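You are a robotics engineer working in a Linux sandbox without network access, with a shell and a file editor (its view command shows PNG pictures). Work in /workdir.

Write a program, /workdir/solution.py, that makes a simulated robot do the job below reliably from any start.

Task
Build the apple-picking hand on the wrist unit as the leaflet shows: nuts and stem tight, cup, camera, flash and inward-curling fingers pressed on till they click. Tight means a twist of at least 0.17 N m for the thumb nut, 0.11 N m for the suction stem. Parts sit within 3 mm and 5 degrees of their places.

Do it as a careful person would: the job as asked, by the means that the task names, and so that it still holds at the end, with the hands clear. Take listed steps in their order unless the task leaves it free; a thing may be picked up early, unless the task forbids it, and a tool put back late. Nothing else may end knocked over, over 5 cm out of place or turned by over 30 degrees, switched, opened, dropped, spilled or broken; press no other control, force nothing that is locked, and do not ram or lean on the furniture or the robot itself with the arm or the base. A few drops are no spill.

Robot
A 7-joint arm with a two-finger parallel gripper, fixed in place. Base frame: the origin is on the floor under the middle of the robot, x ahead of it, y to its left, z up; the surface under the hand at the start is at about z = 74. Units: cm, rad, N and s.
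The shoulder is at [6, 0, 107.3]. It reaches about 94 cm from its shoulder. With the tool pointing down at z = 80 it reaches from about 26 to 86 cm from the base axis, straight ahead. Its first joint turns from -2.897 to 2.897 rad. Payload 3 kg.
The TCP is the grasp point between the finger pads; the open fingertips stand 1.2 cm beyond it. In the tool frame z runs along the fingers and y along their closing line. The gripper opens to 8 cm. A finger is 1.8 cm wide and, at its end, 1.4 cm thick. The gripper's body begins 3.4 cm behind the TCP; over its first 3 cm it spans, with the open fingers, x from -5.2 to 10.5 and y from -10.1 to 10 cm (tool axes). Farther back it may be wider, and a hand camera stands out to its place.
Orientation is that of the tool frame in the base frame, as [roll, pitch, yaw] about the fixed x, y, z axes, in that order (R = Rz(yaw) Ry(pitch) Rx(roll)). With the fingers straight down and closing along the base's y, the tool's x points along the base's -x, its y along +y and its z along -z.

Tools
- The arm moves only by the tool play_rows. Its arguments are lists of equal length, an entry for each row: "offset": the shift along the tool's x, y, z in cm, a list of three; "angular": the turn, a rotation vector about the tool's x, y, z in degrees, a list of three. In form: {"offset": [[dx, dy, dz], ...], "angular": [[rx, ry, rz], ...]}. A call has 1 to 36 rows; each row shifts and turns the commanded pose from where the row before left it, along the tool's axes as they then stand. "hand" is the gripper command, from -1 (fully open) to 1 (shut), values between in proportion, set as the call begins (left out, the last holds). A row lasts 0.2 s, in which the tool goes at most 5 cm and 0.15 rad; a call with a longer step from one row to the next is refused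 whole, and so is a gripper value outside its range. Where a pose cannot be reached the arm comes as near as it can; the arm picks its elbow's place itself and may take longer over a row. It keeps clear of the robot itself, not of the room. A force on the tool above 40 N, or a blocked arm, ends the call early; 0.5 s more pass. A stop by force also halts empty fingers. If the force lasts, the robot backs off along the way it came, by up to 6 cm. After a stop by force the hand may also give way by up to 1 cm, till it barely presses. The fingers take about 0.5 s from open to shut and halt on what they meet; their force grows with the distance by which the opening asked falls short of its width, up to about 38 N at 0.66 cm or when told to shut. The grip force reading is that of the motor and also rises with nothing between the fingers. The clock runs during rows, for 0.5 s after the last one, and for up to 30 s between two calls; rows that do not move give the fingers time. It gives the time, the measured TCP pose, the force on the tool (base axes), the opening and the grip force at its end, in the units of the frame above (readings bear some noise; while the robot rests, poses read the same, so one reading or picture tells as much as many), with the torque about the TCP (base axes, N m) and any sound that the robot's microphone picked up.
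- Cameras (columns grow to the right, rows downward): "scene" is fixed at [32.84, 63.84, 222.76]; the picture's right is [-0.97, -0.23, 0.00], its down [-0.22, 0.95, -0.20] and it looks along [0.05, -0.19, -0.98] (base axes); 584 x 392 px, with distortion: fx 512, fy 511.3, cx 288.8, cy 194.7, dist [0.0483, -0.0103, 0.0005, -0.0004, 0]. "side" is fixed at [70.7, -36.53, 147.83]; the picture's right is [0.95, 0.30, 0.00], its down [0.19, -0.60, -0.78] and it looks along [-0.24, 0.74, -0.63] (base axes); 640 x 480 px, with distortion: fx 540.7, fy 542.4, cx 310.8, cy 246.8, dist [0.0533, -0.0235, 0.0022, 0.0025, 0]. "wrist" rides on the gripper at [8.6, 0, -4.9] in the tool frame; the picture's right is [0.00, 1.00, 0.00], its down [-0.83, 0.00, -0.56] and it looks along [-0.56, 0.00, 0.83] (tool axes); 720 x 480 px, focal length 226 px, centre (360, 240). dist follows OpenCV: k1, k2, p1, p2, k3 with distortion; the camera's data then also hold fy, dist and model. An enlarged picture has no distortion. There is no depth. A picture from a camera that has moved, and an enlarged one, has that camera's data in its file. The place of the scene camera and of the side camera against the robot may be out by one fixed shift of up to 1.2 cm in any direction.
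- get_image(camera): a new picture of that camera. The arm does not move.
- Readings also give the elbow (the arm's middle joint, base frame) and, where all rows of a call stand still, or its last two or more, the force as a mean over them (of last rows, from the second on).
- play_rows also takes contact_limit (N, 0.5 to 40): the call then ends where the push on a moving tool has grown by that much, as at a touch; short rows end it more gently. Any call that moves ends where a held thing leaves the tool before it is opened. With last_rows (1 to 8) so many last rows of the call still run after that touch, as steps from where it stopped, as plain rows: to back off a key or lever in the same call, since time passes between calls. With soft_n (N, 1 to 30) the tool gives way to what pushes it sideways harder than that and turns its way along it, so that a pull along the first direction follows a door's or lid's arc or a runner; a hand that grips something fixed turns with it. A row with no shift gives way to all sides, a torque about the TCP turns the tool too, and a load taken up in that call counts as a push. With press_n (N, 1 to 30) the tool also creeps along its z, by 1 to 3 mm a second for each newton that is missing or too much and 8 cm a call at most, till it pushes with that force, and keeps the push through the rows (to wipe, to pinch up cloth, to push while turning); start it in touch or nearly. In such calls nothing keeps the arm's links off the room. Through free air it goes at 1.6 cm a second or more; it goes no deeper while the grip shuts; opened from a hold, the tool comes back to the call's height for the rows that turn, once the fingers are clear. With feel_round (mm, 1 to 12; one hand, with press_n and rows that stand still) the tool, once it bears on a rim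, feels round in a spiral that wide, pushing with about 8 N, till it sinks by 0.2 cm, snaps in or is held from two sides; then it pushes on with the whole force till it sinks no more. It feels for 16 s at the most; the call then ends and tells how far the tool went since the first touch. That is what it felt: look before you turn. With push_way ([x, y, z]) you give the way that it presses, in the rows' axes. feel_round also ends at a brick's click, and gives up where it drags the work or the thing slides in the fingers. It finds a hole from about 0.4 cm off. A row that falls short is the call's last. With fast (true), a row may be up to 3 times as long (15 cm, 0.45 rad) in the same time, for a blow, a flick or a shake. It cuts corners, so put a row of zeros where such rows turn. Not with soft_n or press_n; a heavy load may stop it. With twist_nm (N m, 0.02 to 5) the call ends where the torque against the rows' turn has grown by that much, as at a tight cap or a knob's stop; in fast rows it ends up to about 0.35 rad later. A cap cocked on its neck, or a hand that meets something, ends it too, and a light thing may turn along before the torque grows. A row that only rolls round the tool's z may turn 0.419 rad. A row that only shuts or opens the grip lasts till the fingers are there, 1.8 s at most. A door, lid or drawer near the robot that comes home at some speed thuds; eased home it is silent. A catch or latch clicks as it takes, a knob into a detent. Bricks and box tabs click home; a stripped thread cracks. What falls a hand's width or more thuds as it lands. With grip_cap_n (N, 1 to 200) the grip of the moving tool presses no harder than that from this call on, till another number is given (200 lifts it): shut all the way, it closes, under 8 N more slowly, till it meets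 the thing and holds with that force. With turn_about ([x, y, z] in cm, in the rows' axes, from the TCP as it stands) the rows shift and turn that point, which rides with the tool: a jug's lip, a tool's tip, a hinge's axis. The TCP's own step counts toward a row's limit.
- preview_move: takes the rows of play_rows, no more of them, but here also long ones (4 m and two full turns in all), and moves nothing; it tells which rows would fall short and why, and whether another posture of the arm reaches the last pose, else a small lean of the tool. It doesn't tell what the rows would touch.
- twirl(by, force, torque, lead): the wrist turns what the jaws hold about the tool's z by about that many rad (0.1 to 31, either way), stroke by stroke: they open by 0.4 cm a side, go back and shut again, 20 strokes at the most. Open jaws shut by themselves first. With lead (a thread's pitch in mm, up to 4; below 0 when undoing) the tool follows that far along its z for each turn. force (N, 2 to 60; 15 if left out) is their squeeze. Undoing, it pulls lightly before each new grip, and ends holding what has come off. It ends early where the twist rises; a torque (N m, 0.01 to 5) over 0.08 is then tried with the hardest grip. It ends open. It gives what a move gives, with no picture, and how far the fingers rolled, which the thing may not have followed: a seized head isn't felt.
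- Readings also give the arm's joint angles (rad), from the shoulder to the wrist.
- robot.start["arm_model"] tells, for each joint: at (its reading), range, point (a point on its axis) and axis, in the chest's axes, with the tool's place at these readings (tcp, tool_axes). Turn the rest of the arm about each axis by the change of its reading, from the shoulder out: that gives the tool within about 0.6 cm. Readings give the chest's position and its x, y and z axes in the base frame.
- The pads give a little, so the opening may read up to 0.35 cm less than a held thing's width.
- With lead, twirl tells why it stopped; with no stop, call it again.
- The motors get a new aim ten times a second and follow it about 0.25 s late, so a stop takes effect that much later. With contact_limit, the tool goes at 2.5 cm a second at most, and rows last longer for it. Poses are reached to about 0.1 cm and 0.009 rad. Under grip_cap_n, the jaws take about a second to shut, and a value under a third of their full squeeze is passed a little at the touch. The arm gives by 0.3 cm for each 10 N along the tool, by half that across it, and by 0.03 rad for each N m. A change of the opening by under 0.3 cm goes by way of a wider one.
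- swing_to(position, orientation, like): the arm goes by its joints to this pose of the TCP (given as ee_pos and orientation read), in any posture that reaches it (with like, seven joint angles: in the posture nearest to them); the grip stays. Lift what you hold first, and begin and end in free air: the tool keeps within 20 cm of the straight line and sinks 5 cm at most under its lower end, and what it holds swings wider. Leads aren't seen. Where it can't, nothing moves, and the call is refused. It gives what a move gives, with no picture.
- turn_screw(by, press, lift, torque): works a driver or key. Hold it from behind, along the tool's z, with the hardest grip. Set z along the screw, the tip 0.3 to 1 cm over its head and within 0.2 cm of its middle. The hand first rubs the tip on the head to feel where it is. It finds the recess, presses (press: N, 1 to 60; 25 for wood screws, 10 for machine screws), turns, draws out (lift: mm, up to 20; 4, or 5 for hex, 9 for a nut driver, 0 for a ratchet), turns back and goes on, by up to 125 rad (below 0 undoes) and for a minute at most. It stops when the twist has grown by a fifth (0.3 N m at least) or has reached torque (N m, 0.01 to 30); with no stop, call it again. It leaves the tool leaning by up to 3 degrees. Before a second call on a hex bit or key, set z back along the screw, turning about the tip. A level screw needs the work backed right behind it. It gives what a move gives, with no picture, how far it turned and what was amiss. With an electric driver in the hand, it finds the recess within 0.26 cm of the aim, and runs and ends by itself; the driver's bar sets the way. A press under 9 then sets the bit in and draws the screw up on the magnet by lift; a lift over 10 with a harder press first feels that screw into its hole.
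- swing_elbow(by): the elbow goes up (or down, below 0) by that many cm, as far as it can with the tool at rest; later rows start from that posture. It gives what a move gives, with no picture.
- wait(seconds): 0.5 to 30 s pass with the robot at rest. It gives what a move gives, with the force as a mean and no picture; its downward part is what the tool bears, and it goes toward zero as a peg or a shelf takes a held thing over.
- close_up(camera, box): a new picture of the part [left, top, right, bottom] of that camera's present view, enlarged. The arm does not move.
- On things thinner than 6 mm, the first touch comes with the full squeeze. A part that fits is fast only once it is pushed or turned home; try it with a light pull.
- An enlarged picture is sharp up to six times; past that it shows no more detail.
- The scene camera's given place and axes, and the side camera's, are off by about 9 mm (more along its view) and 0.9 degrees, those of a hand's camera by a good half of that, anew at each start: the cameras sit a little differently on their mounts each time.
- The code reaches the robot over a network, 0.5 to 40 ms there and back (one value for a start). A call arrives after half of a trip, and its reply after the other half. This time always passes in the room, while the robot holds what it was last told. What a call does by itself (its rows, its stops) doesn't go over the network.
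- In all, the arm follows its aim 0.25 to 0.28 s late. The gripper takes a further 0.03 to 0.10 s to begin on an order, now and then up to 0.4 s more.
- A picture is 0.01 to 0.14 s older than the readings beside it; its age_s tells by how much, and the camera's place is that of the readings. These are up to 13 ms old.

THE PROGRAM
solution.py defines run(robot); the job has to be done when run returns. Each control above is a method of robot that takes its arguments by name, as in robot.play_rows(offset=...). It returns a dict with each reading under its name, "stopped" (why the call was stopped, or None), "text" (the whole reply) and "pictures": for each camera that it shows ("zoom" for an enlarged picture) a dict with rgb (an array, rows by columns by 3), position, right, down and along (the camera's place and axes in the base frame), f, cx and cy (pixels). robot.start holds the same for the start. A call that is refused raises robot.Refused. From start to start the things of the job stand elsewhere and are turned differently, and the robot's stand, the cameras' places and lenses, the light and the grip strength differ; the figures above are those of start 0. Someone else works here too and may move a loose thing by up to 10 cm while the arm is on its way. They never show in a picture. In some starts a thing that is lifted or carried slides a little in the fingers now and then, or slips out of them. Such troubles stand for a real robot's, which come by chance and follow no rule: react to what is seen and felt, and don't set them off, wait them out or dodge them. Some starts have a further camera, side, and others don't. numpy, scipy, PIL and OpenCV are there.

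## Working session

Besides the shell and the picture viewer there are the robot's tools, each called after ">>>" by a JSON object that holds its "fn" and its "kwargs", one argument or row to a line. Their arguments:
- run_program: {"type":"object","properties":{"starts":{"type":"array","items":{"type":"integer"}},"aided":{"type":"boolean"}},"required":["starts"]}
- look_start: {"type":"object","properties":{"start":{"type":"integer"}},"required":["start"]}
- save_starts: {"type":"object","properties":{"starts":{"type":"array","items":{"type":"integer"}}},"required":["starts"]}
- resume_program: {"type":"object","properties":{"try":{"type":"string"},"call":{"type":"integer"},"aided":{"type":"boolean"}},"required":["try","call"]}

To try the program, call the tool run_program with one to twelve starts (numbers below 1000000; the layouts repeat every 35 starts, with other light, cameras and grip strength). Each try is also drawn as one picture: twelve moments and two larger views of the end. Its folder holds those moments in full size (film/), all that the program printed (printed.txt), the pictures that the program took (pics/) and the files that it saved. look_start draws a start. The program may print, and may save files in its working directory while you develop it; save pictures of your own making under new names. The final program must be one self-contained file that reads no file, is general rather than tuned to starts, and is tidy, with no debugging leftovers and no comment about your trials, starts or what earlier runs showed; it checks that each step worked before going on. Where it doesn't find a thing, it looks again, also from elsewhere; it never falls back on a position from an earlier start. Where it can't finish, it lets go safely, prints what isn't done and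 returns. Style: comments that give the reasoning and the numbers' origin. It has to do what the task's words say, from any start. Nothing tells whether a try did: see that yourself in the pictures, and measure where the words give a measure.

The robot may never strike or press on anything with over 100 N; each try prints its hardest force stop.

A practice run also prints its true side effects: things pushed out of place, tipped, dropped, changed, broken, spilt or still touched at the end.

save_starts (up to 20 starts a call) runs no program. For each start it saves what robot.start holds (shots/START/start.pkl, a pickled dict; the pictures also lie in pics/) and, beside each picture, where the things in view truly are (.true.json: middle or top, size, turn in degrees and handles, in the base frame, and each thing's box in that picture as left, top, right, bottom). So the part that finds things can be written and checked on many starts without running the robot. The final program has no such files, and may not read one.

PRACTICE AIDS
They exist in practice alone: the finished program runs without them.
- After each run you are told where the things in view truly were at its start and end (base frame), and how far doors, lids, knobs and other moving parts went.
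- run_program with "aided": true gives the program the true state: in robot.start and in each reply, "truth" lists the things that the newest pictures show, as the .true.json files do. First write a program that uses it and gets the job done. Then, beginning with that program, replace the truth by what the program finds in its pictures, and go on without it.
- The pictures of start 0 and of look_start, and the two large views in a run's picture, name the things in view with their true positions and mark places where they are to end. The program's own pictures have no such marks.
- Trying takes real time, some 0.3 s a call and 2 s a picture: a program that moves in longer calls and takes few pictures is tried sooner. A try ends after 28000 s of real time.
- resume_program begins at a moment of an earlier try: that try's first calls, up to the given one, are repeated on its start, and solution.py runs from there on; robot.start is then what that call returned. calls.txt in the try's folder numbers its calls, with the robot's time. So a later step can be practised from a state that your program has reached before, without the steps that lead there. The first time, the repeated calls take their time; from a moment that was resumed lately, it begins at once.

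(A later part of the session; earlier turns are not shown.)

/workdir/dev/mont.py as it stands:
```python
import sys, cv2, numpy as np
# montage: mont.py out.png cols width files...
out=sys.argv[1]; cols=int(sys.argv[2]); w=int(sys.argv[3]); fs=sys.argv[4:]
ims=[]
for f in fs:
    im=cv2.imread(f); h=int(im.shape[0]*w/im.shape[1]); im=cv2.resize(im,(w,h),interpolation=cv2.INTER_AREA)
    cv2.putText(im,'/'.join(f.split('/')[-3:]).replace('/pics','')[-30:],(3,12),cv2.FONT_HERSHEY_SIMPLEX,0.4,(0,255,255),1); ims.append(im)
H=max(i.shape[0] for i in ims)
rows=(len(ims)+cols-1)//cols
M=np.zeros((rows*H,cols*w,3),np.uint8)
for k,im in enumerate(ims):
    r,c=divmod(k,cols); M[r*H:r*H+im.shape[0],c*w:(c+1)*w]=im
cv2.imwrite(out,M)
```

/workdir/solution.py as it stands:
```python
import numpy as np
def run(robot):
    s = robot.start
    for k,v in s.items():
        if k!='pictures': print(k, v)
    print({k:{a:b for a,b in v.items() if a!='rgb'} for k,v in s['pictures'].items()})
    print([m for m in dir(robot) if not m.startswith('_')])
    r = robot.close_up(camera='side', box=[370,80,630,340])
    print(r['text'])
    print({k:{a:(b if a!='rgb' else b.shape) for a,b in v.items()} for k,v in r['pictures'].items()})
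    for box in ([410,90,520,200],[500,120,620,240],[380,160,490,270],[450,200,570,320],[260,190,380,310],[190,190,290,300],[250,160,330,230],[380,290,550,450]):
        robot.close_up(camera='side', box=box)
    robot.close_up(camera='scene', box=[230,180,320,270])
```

View /workdir/pics/m1.png

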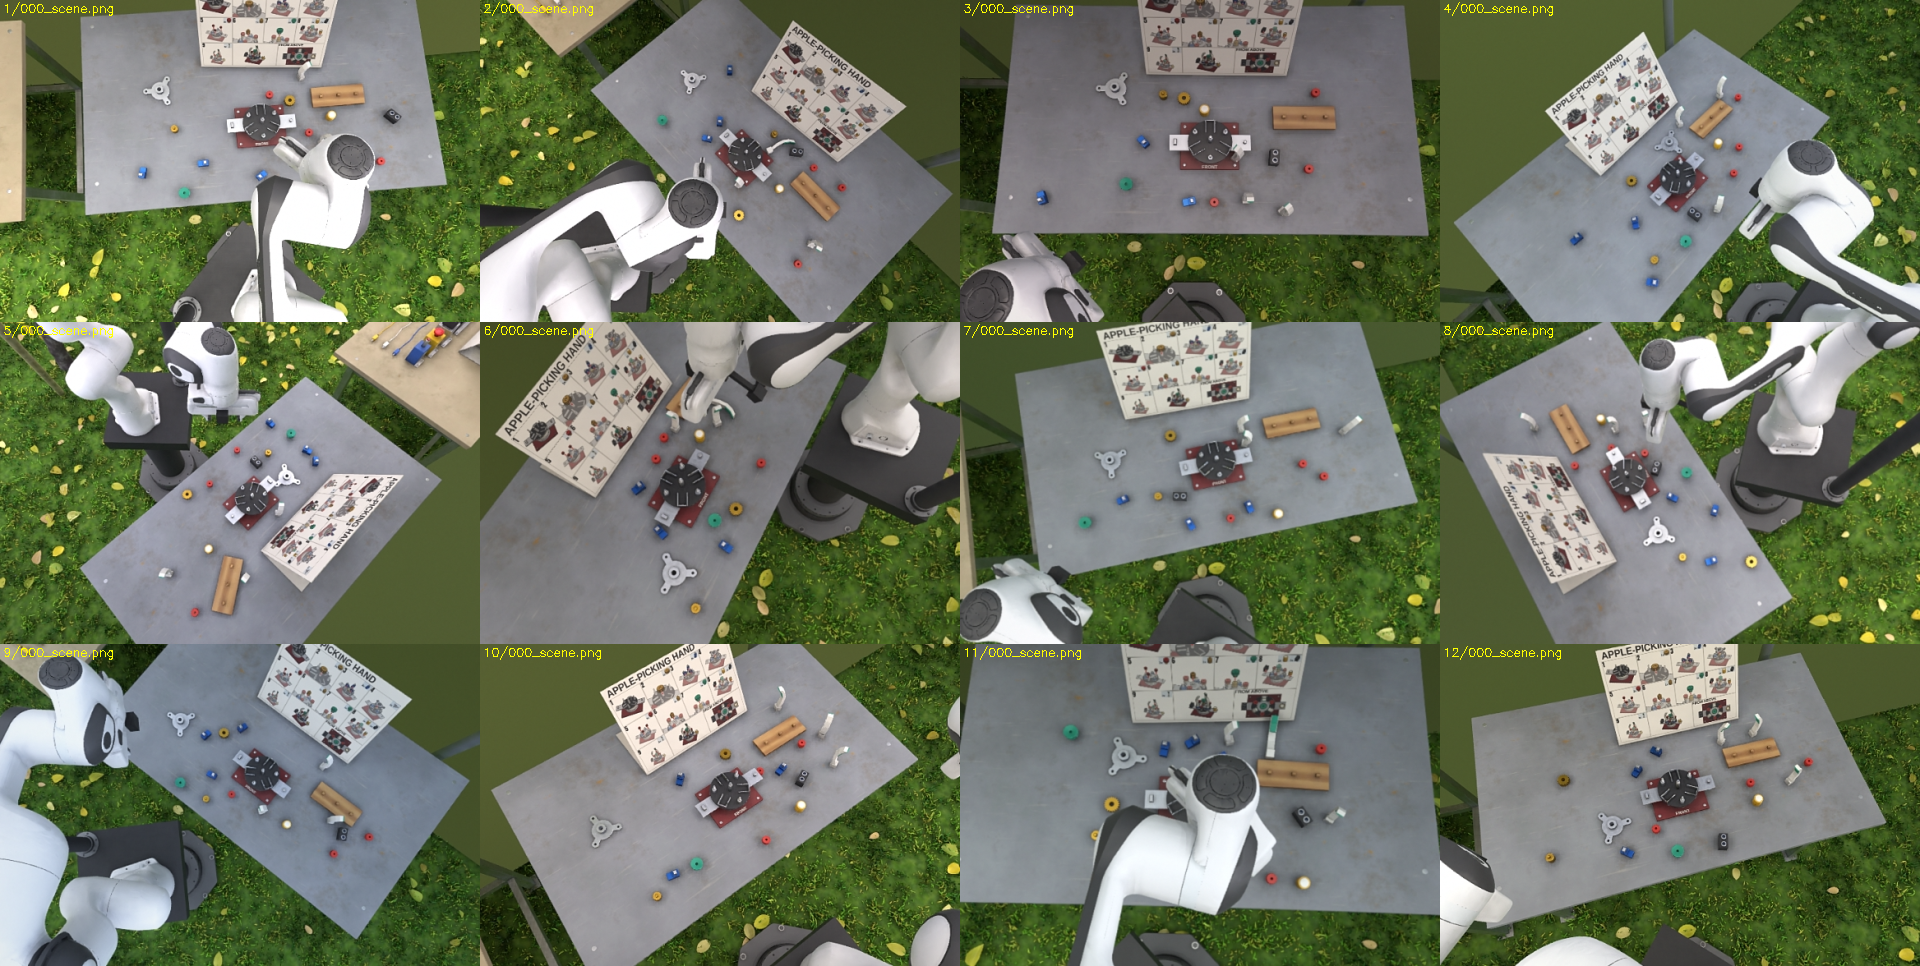

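View /workdir/pics/m2.png

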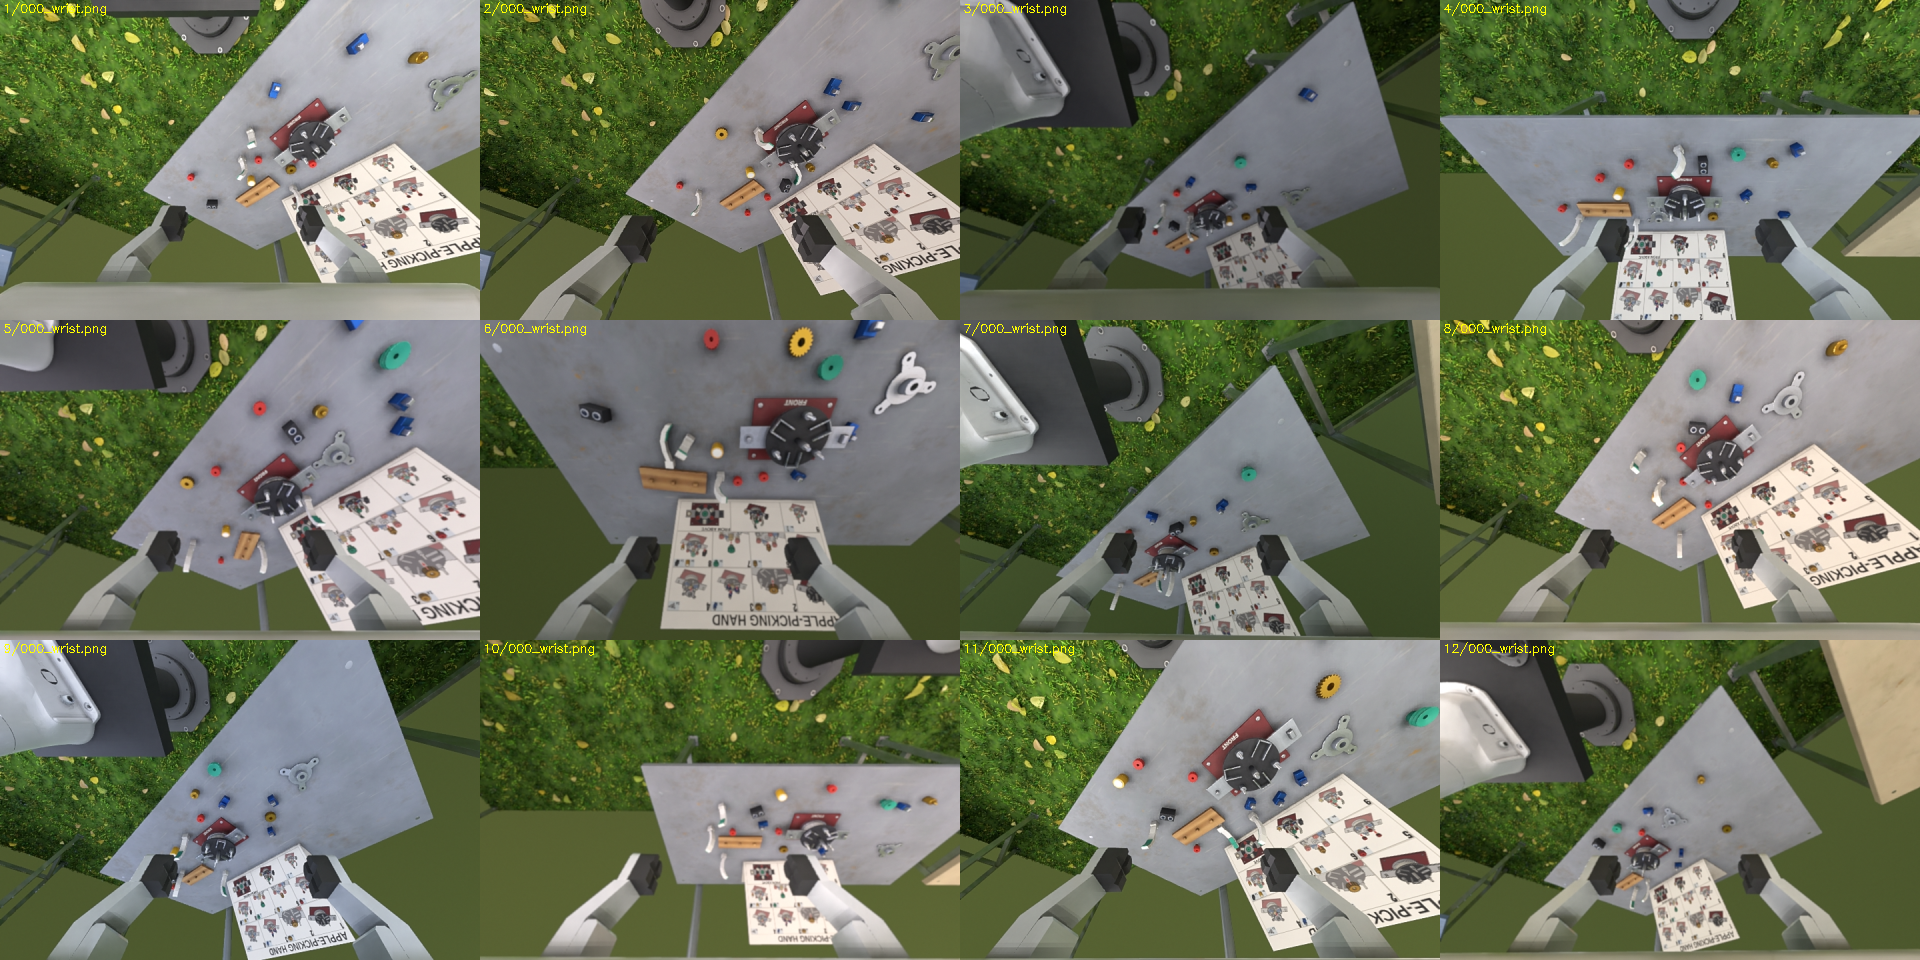

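```bash
cd /workdir; cat > dev/base0.py <<'EOF'
import numpy as np, cv2, pickle, time
from scipy.spatial.transform import Rotation as Rot
def R_of(r): return Rot.from_euler('xyz', r['orientation']).as_matrix()
def Rz(a): return Rot.from_euler('z', a).as_matrix()
DOWN=np.diag([-1.,1,-1])
def down(yaw):
    # tool x points along yaw (camera side)
    return Rz(yaw-np.pi)@DOWN
class Arm:
    def __init__(s, robot):
        s.robot=robot; s.r=robot.start; s.log=[]
    @property
    def p(s): return np.array(s.r['ee_pos'],float)
    @property
    def R(s): return R_of(s.r)
    def rows(s,p,R,step=4.5,astep=0.14,p0=None,R0=None):
        p0=s.p if p0 is None else p0; R0=s.R if R0 is None else R0
        rv=Rot.from_matrix(R0.T@R).as_rotvec()
        n=int(max(1,np.ceil(np.linalg.norm(p-p0)/step),np.ceil(np.linalg.norm(rv)/astep)))
        off=[];ang=[]
        for i in range(n):
            Ri=R0@Rot.from_rotvec(rv*i/n).as_matrix()
            off.append((Ri.T@(p-p0)/n).tolist()); ang.append(np.degrees(rv/n).tolist())
        return off,ang
    def move(s,p,R=None,step=4.5,astep=0.14,**kw):
        R=s.R if R is None else R; p=np.array(p,float)
        off,ang=s.rows(p,R,step,astep)
        for i in range(0,len(off),36):
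            s.r=s.robot.play_rows(offset=off[i:i+36],angular=ang[i:i+36],**kw)
            if s.r['stopped']: break
        e=s.p-p; ea=Rot.from_matrix(s.R@R.T).as_rotvec()
        print('move',np.round(p,2),'err',np.round(e,3),np.round(ea,4),'F',s.r['contact_force'],'w',s.r['grip_width'],s.r['stopped'],'t',s.r['time_s'],'q',s.r['joint angles'])
        return s.r
def axes(c): return np.array([c['right'],c['down'],c['along']],float)
def proj(c,P):
    q=(np.atleast_2d(P)-c['position'])@axes(c).T
    return np.c_[c['cx']+c['f']*q[:,0]/q[:,2], c['cy']+c['f']*q[:,1]/q[:,2]]
def onplane(c,uv,z):
    uv=np.atleast_2d(uv); d=np.c_[(uv[:,0]-c['cx'])/c['f'],(uv[:,1]-c['cy'])/c['f'],np.ones(len(uv))]@axes(c)
    return np.array(c['position'])+d*((z-c['position'][2])/d[:,2])[:,None]
EOF
python3 - <<'EOF'
import sys; sys.path.insert(0,'/workdir/dev')
from base0 import *
s=pickle.load(open('/workdir/shots/0/start.pkl','rb'))
c=s['pictures']['side']
print(onplane(c,[[378,211],[515,329],[262,256],[336,232],[376,286],[303,309]],74))
for i in range(20):
    s=pickle.load(open(f'/workdir/shots/{i}/start.pkl','rb'))
    c=s['pictures']['wrist']; R=R_of(s)
    print(i,np.round(R.T@(c['position']-np.array(s['ee_pos'])),2),np.round(axes(c)@R,4).tolist())
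EOF
```

```text
[[53.88757419 68.46923624 74.        ]
 [85.73534163 39.26724674 74.        ]
 [33.87123741 44.59562419 74.        ]
 [46.61758866 57.52472219 74.        ]
 [59.02186893 42.81681501 74.        ]
 [47.15588234 32.30377319 74.        ]]
0 [ 8.74  0.12 -4.92] [[0.0013, 1.0, -0.0018], [-0.8267, 0.0, -0.5627], [-0.5627, 0.0023, 0.8267]]
1 [ 8.71 -0.03 -4.92] [[0.0, 1.0, -0.0008], [-0.8266, -0.0004, -0.5626], [-0.5626, 0.0007, 0.8266]]
2 [ 8.72 -0.14 -4.91] [[0.0005, 1.0, -0.0002], [-0.8277, 0.0004, -0.5612], [-0.5612, 0.0004, 0.8277]]
3 [ 8.7  -0.1  -4.91] [[-0.0009, 1.0, -0.0019], [-0.8273, -0.0018, -0.5619], [-0.5619, 0.001, 0.8273]]
4 [ 8.56 -0.15 -4.9 ] [[-0.0005, 1.0, 0.0008], [-0.8261, -0.0, -0.5636], [-0.5636, -0.0009, 0.8261]]
5 [ 8.45 -0.08 -4.9 ] [[-0.0006, 1.0, 0.0015], [-0.8259, 0.0004, -0.5637], [-0.5637, -0.0016, 0.8259]]
6 [ 8.64  0.2  -4.9 ] [[-0.0016, 1.0, 0.0007], [-0.827, -0.001, -0.5621], [-0.5621, -0.0015, 0.827]]
7 [ 8.46 -0.06 -4.92] [[-0.0018, 1.0, 0.0011], [-0.8273, -0.0008, -0.5617], [-0.5617, -0.0018, 0.8273]]
8 [ 8.44 -0.05 -4.9 ] [[-0.0018, 1.0, 0.0008], [-0.8274, -0.001, -0.5616], [-0.5616, -0.0016, 0.8274]]
9 [ 8.49  0.15 -4.9 ] [[-0.0008, 1.0, 0.0007], [-0.8263, -0.0003, -0.5632], [-0.5632, -0.0011, 0.8263]]
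10 [ 8.43  0.05 -4.9 ] [[-0.0017, 1.0, -0.0009], [-0.826, -0.0019, -0.5637], [-0.5637, -0.0002, 0.826]]
11 [ 8.68 -0.12 -4.88] [[-0.0013, 1.0, 0.0006], [-0.8266, -0.0008, -0.5627], [-0.5627, -0.0011, 0.8266]]
12 [ 8.45 -0.02 -4.9 ] [[-0.0004, 1.0, 0.0018], [-0.8264, 0.0007, -0.5631], [-0.5631, -0.0018, 0.8264]]
13 [ 8.64  0.15 -4.9 ] [[-0.0014, 1.0, -0.0], [-0.827, -0.0012, -0.5621], [-0.5621, -0.0008, 0.827]]
14 [ 8.44  0.07 -4.9 ] [[-0.0004, 1.0, -0.0004], [-0.8268, -0.0005, -0.5626], [-0.5626, 0.0, 0.8268]]
15 [ 8.64  0.19 -4.89] [[0.0008, 1.0, -0.0009], [-0.8273, 0.0002, -0.5618], [-0.5618, 0.0012, 0.8273]]
16 [ 8.49  0.13 -4.91] [[-0.0006, 1.0, 0.0001], [-0.8265, -0.0005, -0.5628], [-0.5628, -0.0004, 0.8265]]
17 [ 8.66  0.19 -4.91] [[0.0015, 1.0, -0.0015], [-0.8273, 0.0005, -0.5618], [-0.5618, 0.0021, 0.8273]]
18 [ 8.72 -0.06 -4.92] [[0.0002, 1.0, -0.0007], [-0.8281, -0.0002, -0.5607], [-0.5607, 0.0006, 0.8281]]
19 [ 8.75 -0.07 -4.91] [[0.0008, 1.0, -0.0018], [-0.8273, -0.0003, -0.5617], [-0.5617, 0.0019, 0.8273]]
```

```bash
cd /workdir; cat dev/base0.py > solution.py; cat >> solution.py <<'EOF'
def zoom_at(robot,c,P,half):
    u=proj(c,P)[0]
    box=[int(u[0]-half*1.5),int(u[1]-half),int(u[0]+half*1.5),int(u[1]+half)]
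    box=[max(0,box[0]),max(0,box[1]),min(720,box[2]),min(480,box[3])]
    return robot.close_up(camera='wrist',box=box)
def run(robot):
    a=Arm(robot)
    yaw=np.radians(-132.5)
    r=a.move([45,35,115],down(np.pi))
    print(r['text']); print(r['pictures'].keys())
    R=down(yaw)@Rot.from_euler('y',-np.radians(35)).as_matrix()
    r=a.move([62,45,112],R)
    r=robot.get_image(camera='wrist'); print(r['text']); print(r.keys())
    c=r['pictures']['wrist']
    print(a.R.T@(c['position']-a.p), axes(c)@a.R)
    for v in range(20,300,70):
        for u in range(190,500,90):
            robot.close_up(camera='wrist',box=[u,v,u+135,v+90])
EOF
```

```text
(no output)
```

>>> {"fn": "run_program", "kwargs": {
  "starts": [0]
}}

```text
start 0: the program ran to its end; ended at 5 s after 19 calls; force stops 0; side effects: none; picture: runs/003_start0/film.png
truly, at the start (base frame, cm): drive gear middle [26.1, 38.5, 74.8], turned 39.0 degrees; knuckle block middle [28.6, 31.1, 75.9], turned 41.0 degrees; knuckle block middle [37.2, 57.7, 75.9], turned -95.0 degrees; knuckle block middle [20.4, 46.1, 75.9], turned -158.0 degrees; three-armed cover middle [27.4, 67.7, 75.1], turned -146.0 degrees; thumb nut middle [32.8, 50.7, 75.2], turned -135.0 degrees; thumb nut middle [85.8, 22.4, 75.2], turned -144.0 degrees; thumb nut middle [44.7, 25.0, 75.2], turned 26.0 degrees; suction stem middle [53.0, 51.3, 75.6], turned -21.0 degrees; suction cup middle [11.0, 70.5, 75.4], turned -45.0 degrees; fruit camera middle [26.6, 48.6, 75.6], turned 4.0 degrees; flash head middle [53.2, 35.5, 75.6], turned 58.0 degrees; curved finger middle [46.9, 30.1, 79.4], turned -153.0 degrees; curved finger middle [73.0, 13.1, 79.4], turned 80.0 degrees; curved finger middle [58.9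, 50.1, 79.4], turned -46.0 degrees
truly, at the end (base frame, cm): drive gear middle [26.1, 38.5, 74.8], turned 39.0 degrees; knuckle block middle [28.6, 31.1, 75.9], turned 41.0 degrees; knuckle block middle [37.2, 57.7, 75.9], turned -95.0 degrees; knuckle block middle [20.4, 46.1, 75.9], turned -158.0 degrees; three-armed cover middle [27.4, 67.7, 75.1], turned -146.0 degrees; thumb nut middle [32.8, 50.7, 75.2], turned -135.0 degrees; thumb nut middle [85.8, 22.4, 75.2], turned -144.0 degrees; thumb nut middle [44.7, 25.0, 75.2], turned 26.0 degrees; suction stem middle [53.0, 51.3, 75.6], turned -21.0 degrees; suction cup middle [11.0, 70.5, 75.4], turned -45.0 degrees; fruit camera middle [26.6, 48.6, 75.6], turned 4.0 degrees; flash head middle [53.2, 35.5, 75.6], turned 58.0 degrees; curved finger middle [46.9, 30.1, 79.4], turned -153.0 degrees; curved finger middle [73.0, 13.1, 79.4], turned 80.0 degrees; curved finger middle [58.9, 50.1, 79.4], turned -46.0 degrees; hand leaflet middle [74.9, 58.8, 87.3], turned -43.0 degrees
move [ 45.  35. 115.] err [-0.17 -0.06  0.08] [-0.0016  0.003   0.0006] F [-0.2, 1.2, -0.2] w 8.0 None t 1.3 q [0.801, -0.12, -0.065, 2.0, -0.007, 1.265, 0.737]
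time_s: 1.3
ee_pos: [44.83, 34.94, 115.08]
orientation: [-3.14, -0.003, -3.141]
contact_force: [-0.2, 1.2, -0.2]
wrist_torque: [-0.01, -0.03, -0.02]
grip_width: 8.0
finger_force: 0.1
joint angles: [0.801, -0.12, -0.065, 2.0, -0.007, 1.265, 0.737]
elbow: [9.52, 2.83, 139.59]
joints allow a turn about the tool's z of: [1.222, -4.363]
chest position: [-0.0, 0.01, 107.3]
chest axes: [[1.0, 0.0, 0.0], [0.0, 1.0, 0.0], [0.0, 0.0, 1.0]]
dict_keys([])
move [ 62.  45. 112.] err [ 0.3   0.11 -0.04] [-0.0012  0.0015  0.0038] F [0.4, -0.2, 0.6] w 8.0 None t 3.6 q [0.675, 0.248, -0.003, 1.838, 0.206, 0.461, -0.316]
taken
dict_keys(['stopped', 'text', 'taken', 'pictures'])
[ 8.5723135   0.19728424 -4.89344666] [[-1.85354326e-04  1.00003579e+00  4.14714501e-04]
 [-8.26221273e-01  7.83483587e-05 -5.63338994e-01]
 [-5.63353684e-01 -4.50910436e-04  8.26198574e-01]]
```

```bash
cd /workdir; ls runs/003_start0/pics; python3 - <<'EOF'
import cv2
im=cv2.imread('/workdir/runs/003_start0/pics/001_wrist.png') if __import__('os').path.exists('/workdir/runs/003_start0/pics/001_wrist.png') else None
print(None if im is None else im.shape)
EOF
```

```text
000_scene.json
000_scene.png
000_side.json
000_side.png
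000_wrist.json
000_wrist.png
003_wrist.json
003_wrist.png
004_zoom.json
004_zoom.png
005_zoom.json
005_zoom.png
006_zoom.json
006_zoom.png
007_zoom.json
007_zoom.png
008_zoom.json
008_zoom.png
009_zoom.json
009_zoom.png
010_zoom.json
010_zoom.png
011_zoom.json
011_zoom.png
012_zoom.json
012_zoom.png
013_zoom.json
013_zoom.png
014_zoom.json
014_zoom.png
015_zoom.json
015_zoom.png
016_zoom.json
016_zoom.png
017_zoom.json
017_zoom.png
018_zoom.json
018_zoom.png
019_zoom.json
019_zoom.png
None
```

View /workdir/runs/003_start0/pics/003_wrist.png

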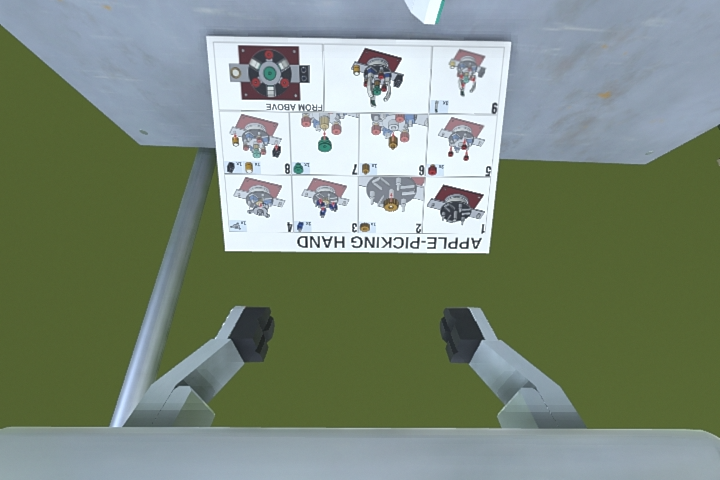

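```bash
cd /workdir; python3 - <<'EOF'
import cv2,json,numpy as np
S=5.333
M=np.zeros((int(480*S),int(720*S),3),np.uint8)
for i in range(4,20):
    im=cv2.imread(f'runs/003_start0/pics/{i:03d}_zoom.png'); c=json.load(open(f'runs/003_start0/pics/{i:03d}_zoom.json'))
    k=S*226.5/c['f']
    A=np.array([[k,0,360*S-k*c['cx']],[0,k,240*S-k*c['cy']]])
    w=cv2.warpAffine(im,A,M.shape[1::-1]); m=cv2.warpAffine(np.ones(im.shape[:2],np.uint8),A,M.shape[1::-1],flags=cv2.INTER_NEAREST)
    m=cv2.erode(m,np.ones((5,5)))
    M[m>0]=w[m>0]
src=np.float32([[489,252],[225,251],[207,36],[511,41]])*S
H=cv2.getPerspectiveTransform(src,np.float32([[0,0],[1900,0],[1900,1400],[0,1400]]))
cv2.imwrite('pics/leaflet.png',cv2.warpPerspective(M,H,(1900,1400),flags=cv2.INTER_CUBIC))
EOF
```

```text
(no output)
```

View /workdir/pics/leaflet.png

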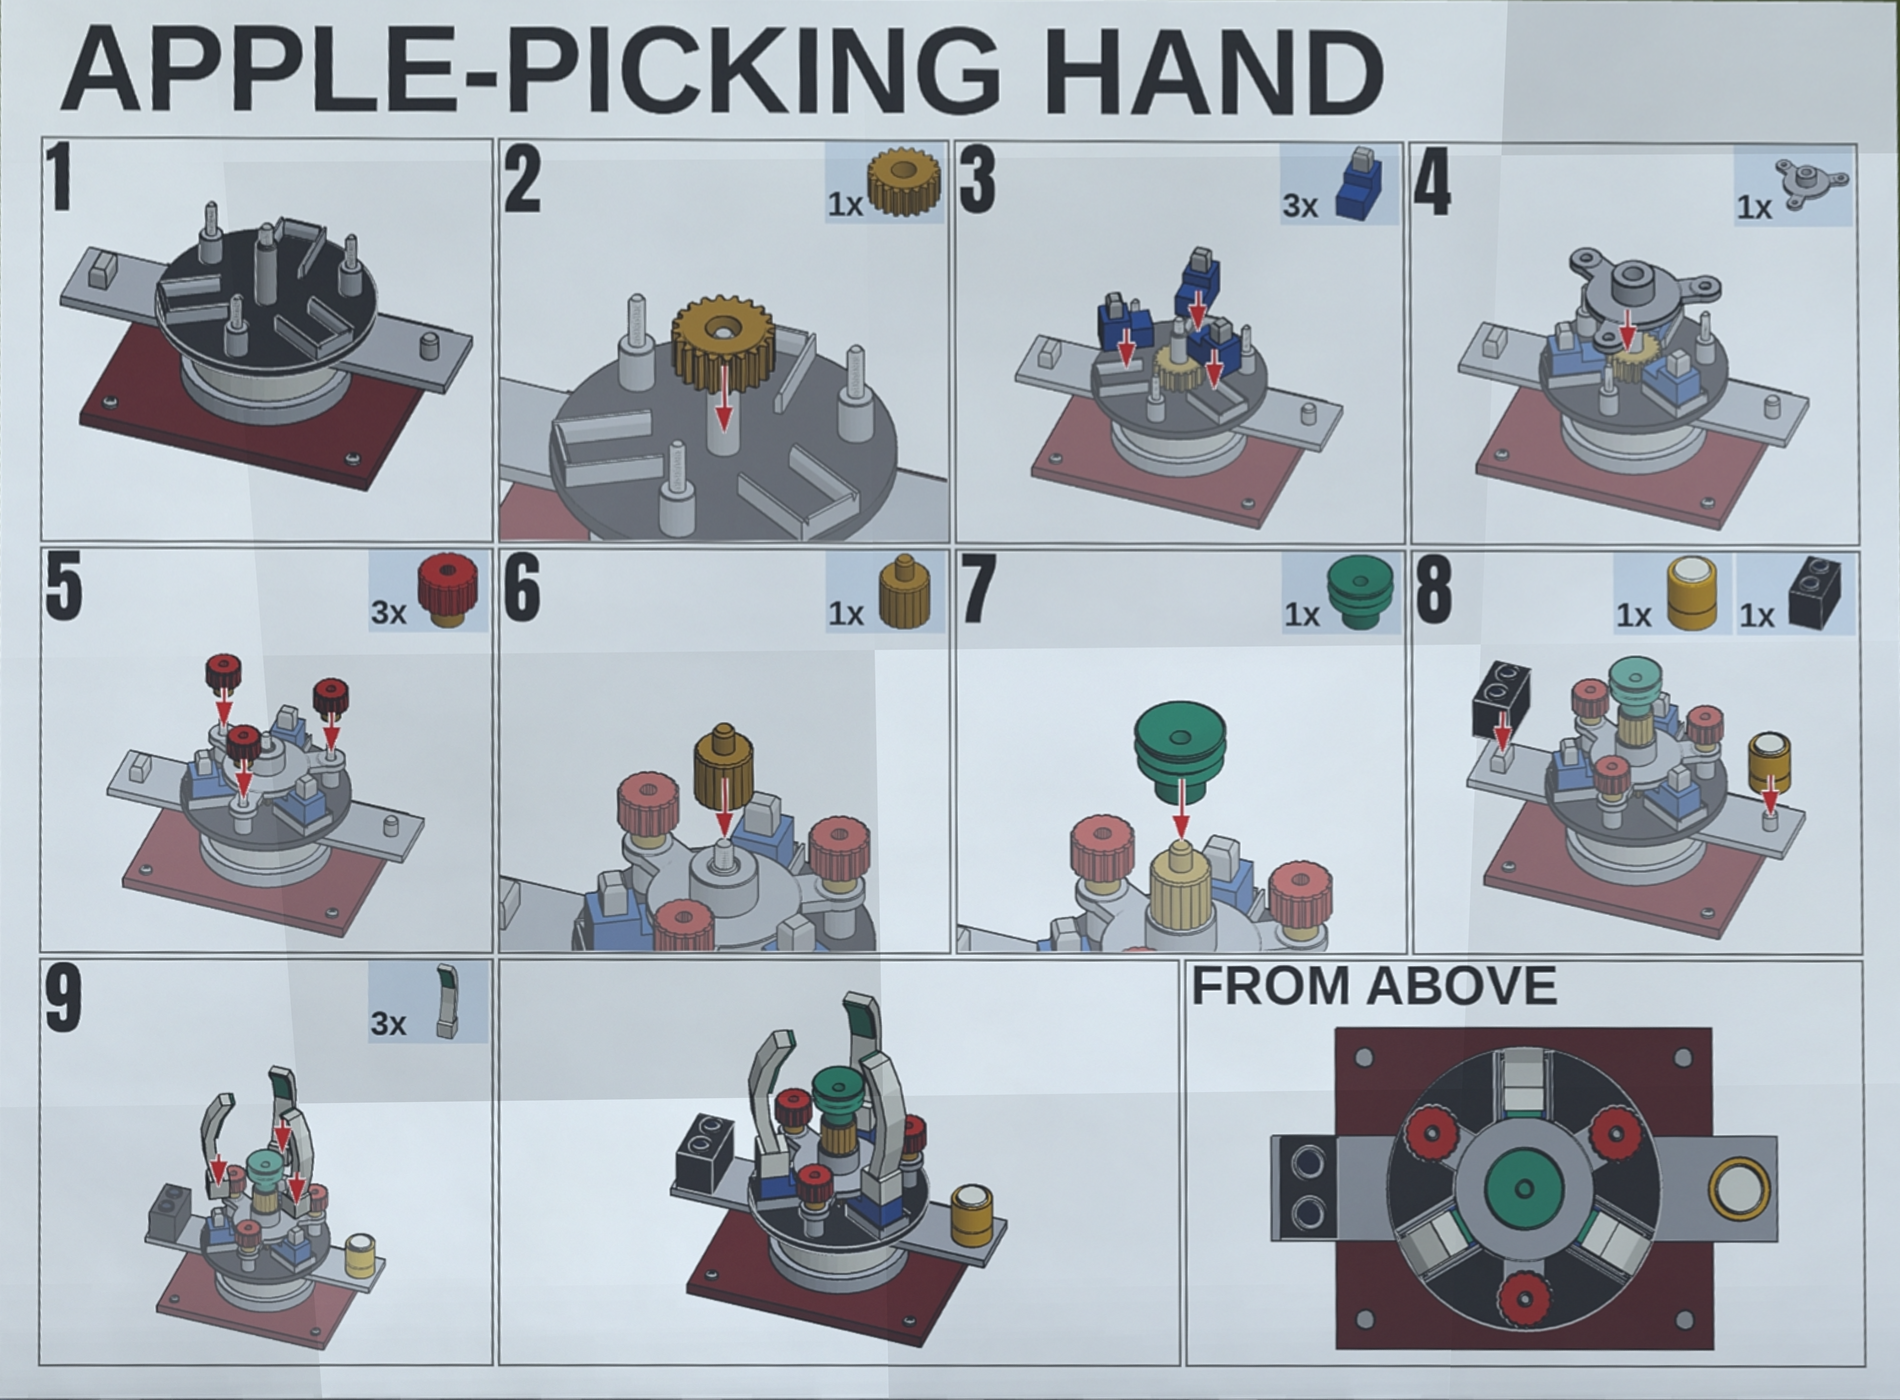

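```bash
cd /workdir; python3 - <<'EOF'
import json,glob,numpy as np
T={}
for i in range(20):
    things={}
    for f in glob.glob(f'shots/{i}/pics/*.true.json'):
        for t in json.load(open(f))['things']:
            things[(t['name'],tuple(t['centre']))]=t
    T[i]=list(things.values())
    ts=T[i]
    P=np.array([t['centre'][:2] for t in ts])
    d=np.linalg.norm(P[:,None]-P[None],axis=2)+np.eye(len(P))*99
    r=np.linalg.norm(P-[6,0],axis=1)
    print(i,len(ts),'foot',set(t['foot_top_z'][0] for t in ts),'tilt',set(t['tilt'] for t in ts),'mind %.1f'%d.min(),'r %.0f..%.0f'%(r.min(),r.max()),'ang',np.round(np.degrees(np.arctan2(P[:,1],P[:,0]-6)).min()),np.round(np.degrees(np.arctan2(P[:,1],P[:,0]-6)).max()), set(t['name'] for t in ts)-{'drive gear','knuckle block','three-armed cover','thumb nut','suction stem','suction cup','fruit camera','flash head','curved finger'})
S={}
for ts in T.values():
    for t in ts: S.setdefault(t['name'],set()).add(tuple(t['size']))
print(S)
print([t for t in T[5] if 'leaf' in t['name']])
EOF
python3 dev/mont.py pics/m1.png 4 480 $(for i in 1 2 3 4 5 6 7 8 9 10 11 12; do echo shots/$i/pics/000_side.png; done)
```

```text
0 15 foot {74.0} tilt {0} mind 5.6 r 38..83 ang 11.0 86.0 set()
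1 15 foot {74.0} tilt {0} mind 5.5 r 37..75 ang -1.0 89.0 set()
2 15 foot {73.9, 74.0} tilt {0, 91} mind 4.8 r 45..84 ang 4.0 78.0 set()
3 15 foot {74.0, 74.8} tilt {0} mind 6.2 r 47..86 ang 18.0 88.0 set()
4 15 foot {74.0} tilt {0} mind 6.5 r 46..87 ang -35.0 28.0 set()
5 15 foot {74.0} tilt {0} mind 5.5 r 40..79 ang 18.0 89.0 set()
6 16 foot {73.9, 74.0} tilt {0, 91} mind 4.7 r 33..73 ang 6.0 75.0 {'peg board'}
7 15 foot {74.0} tilt {0} mind 5.0 r 41..82 ang 2.0 79.0 set()
8 15 foot {74.0} tilt {0} mind 6.2 r 36..85 ang 11.0 90.0 set()
9 15 foot {74.0} tilt {0} mind 6.1 r 35..77 ang 3.0 75.0 set()
10 15 foot {74.0} tilt {0} mind 7.1 r 40..87 ang -44.0 30.0 set()
11 16 foot {73.5, 74.0} tilt {0, 86} mind 5.3 r 44..78 ang 2.0 66.0 {'peg board'}
12 15 foot {74.0} tilt {0} mind 6.2 r 41..83 ang 5.0 81.0 set()
13 15 foot {74.0} tilt {0} mind 4.5 r 39..85 ang -71.0 -1.0 set()
14 15 foot {74.0} tilt {0} mind 6.3 r 39..72 ang 4.0 88.0 set()
15 15 foot {74.0} tilt {0} mind 6.5 r 48..87 ang -34.0 34.0 set()
16 15 foot {74.0, 75.2} tilt {0} mind 7.5 r 40..86 ang -2.0 67.0 set()
17 15 foot {74.0} tilt {0} mind 5.9 r 54..88 ang 5.0 68.0 set()
18 15 foot {74.0} tilt {0} mind 10.3 r 37..79 ang -4.0 79.0 set()
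19 15 foot {73.5, 74.0} tilt {0, 87} mind 3.4 r 47..83 ang 9.0 82.0 set()
{'drive gear': {(3.7, 3.7, 1.6)}, 'knuckle block': {(3.6, 2.0, 3.8)}, 'three-armed cover': {(10.3, 9.3, 2.2)}, 'thumb nut': {(2.5, 2.4, 2.5)}, 'suction stem': {(2.4, 2.4, 3.2)}, 'suction cup': {(3.6, 3.6, 2.9)}, 'fruit camera': {(2.6, 4.4, 3.3)}, 'flash head': {(2.8, 2.8, 3.2)}, 'curved finger': {(3.0, 2.0, 10.8)}, 'peg board': {(18.0, 7.0, 2.2)}}
[]
```

View /workdir/pics/m1.png

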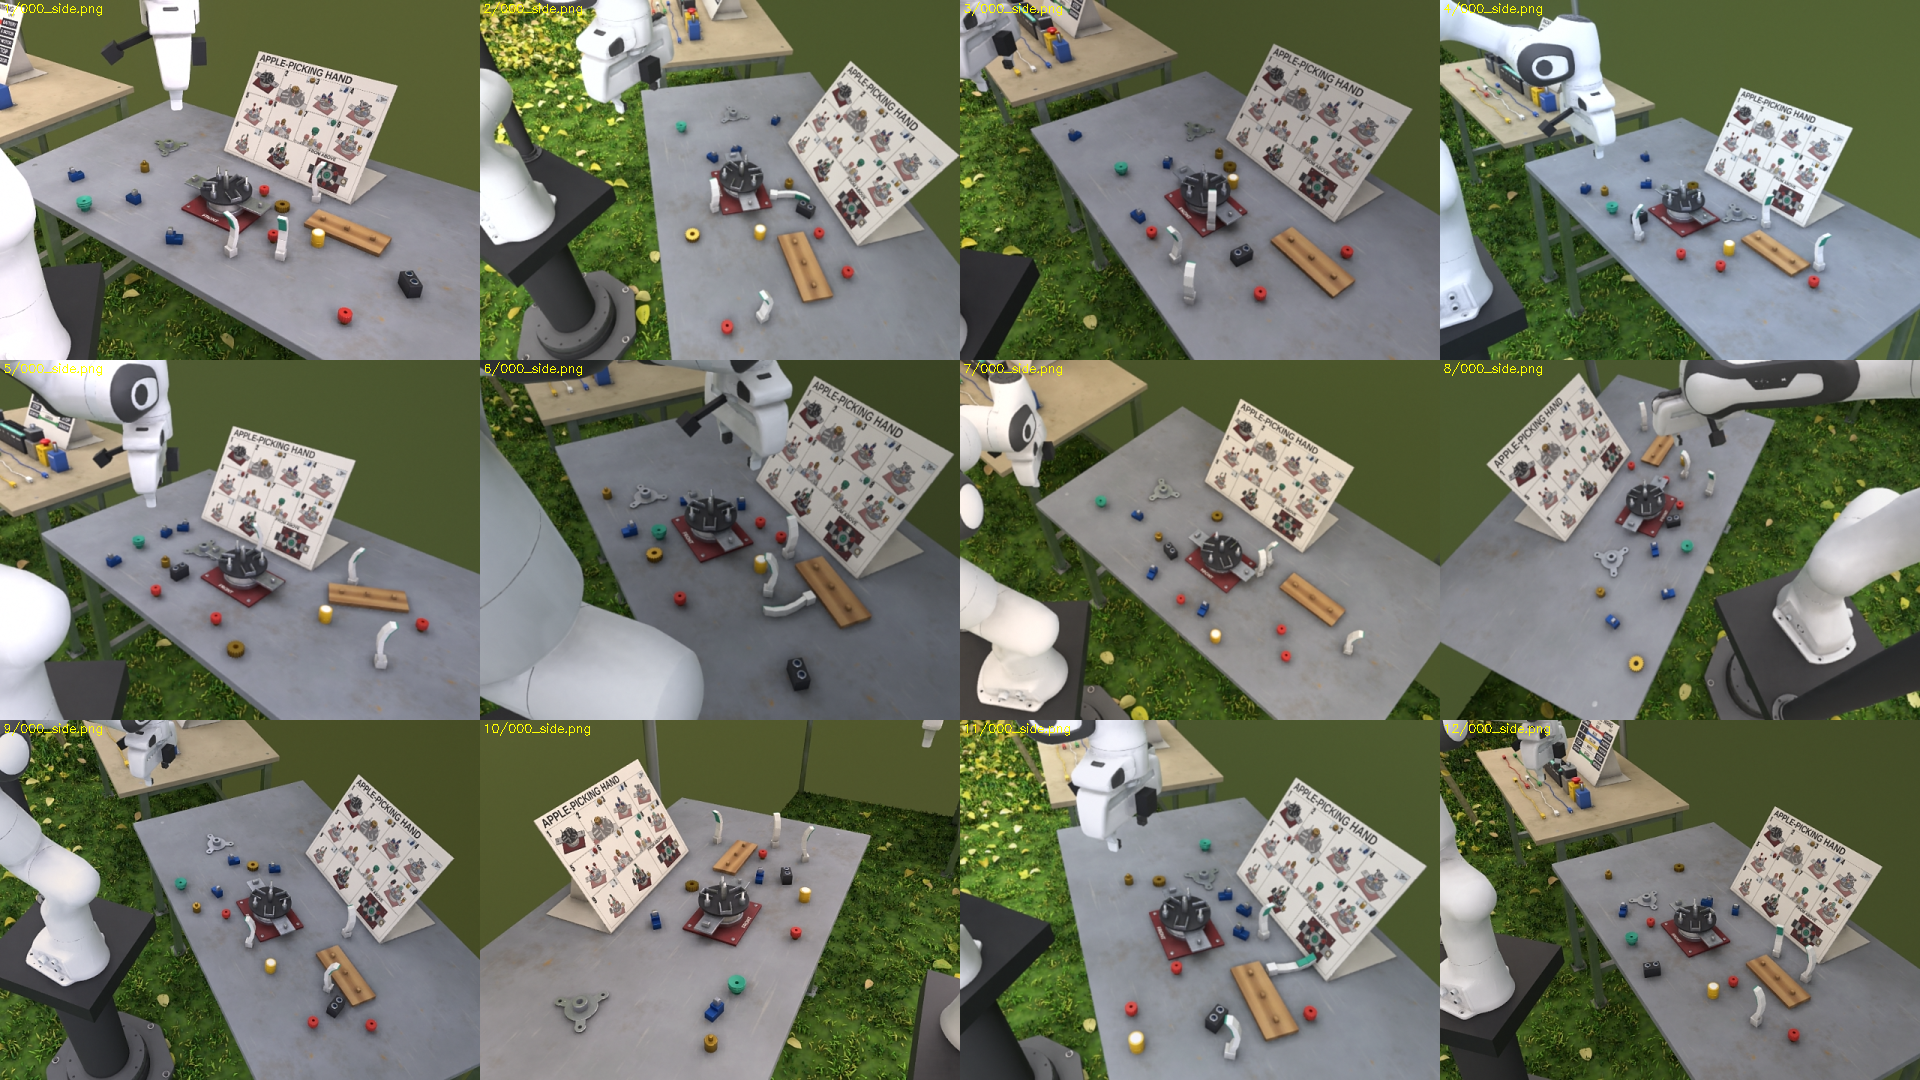

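```bash
cd /workdir; python3 - <<'EOF'
import json,glob,numpy as np
for i in (2,3,6,11,16,19):
    things={}
    for f in glob.glob(f'shots/{i}/pics/*.true.json'):
        for t in json.load(open(f))['things']:
            things[(t['name'],tuple(t['centre']))]=t
    for t in things.values():
        if t['tilt'] or t['foot_top_z'][0]!=74 or t['name']=='peg board': print(i,t)
EOF
python3 dev/mont.py pics/m1.png 3 640 $(for i in 2 6 11 19 3 16; do echo shots/$i/pics/000_side.png; done)
```

```text
2 {'name': 'curved finger', 'centre': [61.3, 45.7, 75.0], 'size': [3.0, 2.0, 10.8], 'yaw': 116.0, 'tilt': 91, 'foot_top_z': [73.9, 76.0], 'box': [348, 169, 384, 187]}
3 {'name': 'curved finger', 'centre': [54.2, 36.7, 80.2], 'size': [3.0, 2.0, 10.8], 'yaw': -83.0, 'tilt': 0, 'foot_top_z': [74.8, 85.6], 'box': [329, 175, 346, 198]}
6 {'name': 'curved finger', 'centre': [46.5, 16.8, 75.0], 'size': [3.0, 2.0, 10.8], 'yaw': -95.0, 'tilt': 91, 'foot_top_z': [73.9, 76.0], 'box': [281, 93, 311, 118]}
6 {'name': 'peg board', 'centre': [56.5, 16.5, 75.1], 'size': [18.0, 7.0, 2.2], 'yaw': -96.0, 'tilt': 0, 'foot_top_z': [74.0, 76.2], 'box': [226, 67, 257, 120]}
11 {'name': 'curved finger', 'centre': [74.7, 32.4, 75.4], 'size': [3.0, 2.0, 10.8], 'yaw': 38.0, 'tilt': 86, 'foot_top_z': [73.5, 77.3], 'box': [371, 87, 388, 140]}
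11 {'name': 'peg board', 'centre': [71.6, 21.9, 75.1], 'size': [18.0, 7.0, 2.2], 'yaw': -47.0, 'tilt': 0, 'foot_top_z': [74.0, 76.2], 'box': [361, 140, 449, 179]}
16 {'name': 'curved finger', 'centre': [77.5, 22.7, 80.6], 'size': [3.0, 2.0, 10.8], 'yaw': -56.0, 'tilt': 0, 'foot_top_z': [75.2, 86.0], 'box': [348, 113, 362, 142]}
19 {'name': 'curved finger', 'centre': [64.2, 26.1, 75.2], 'size': [3.0, 2.0, 10.8], 'yaw': 44.0, 'tilt': 87, 'foot_top_z': [73.5, 77.0], 'box': [370, 192, 379, 214]}
```

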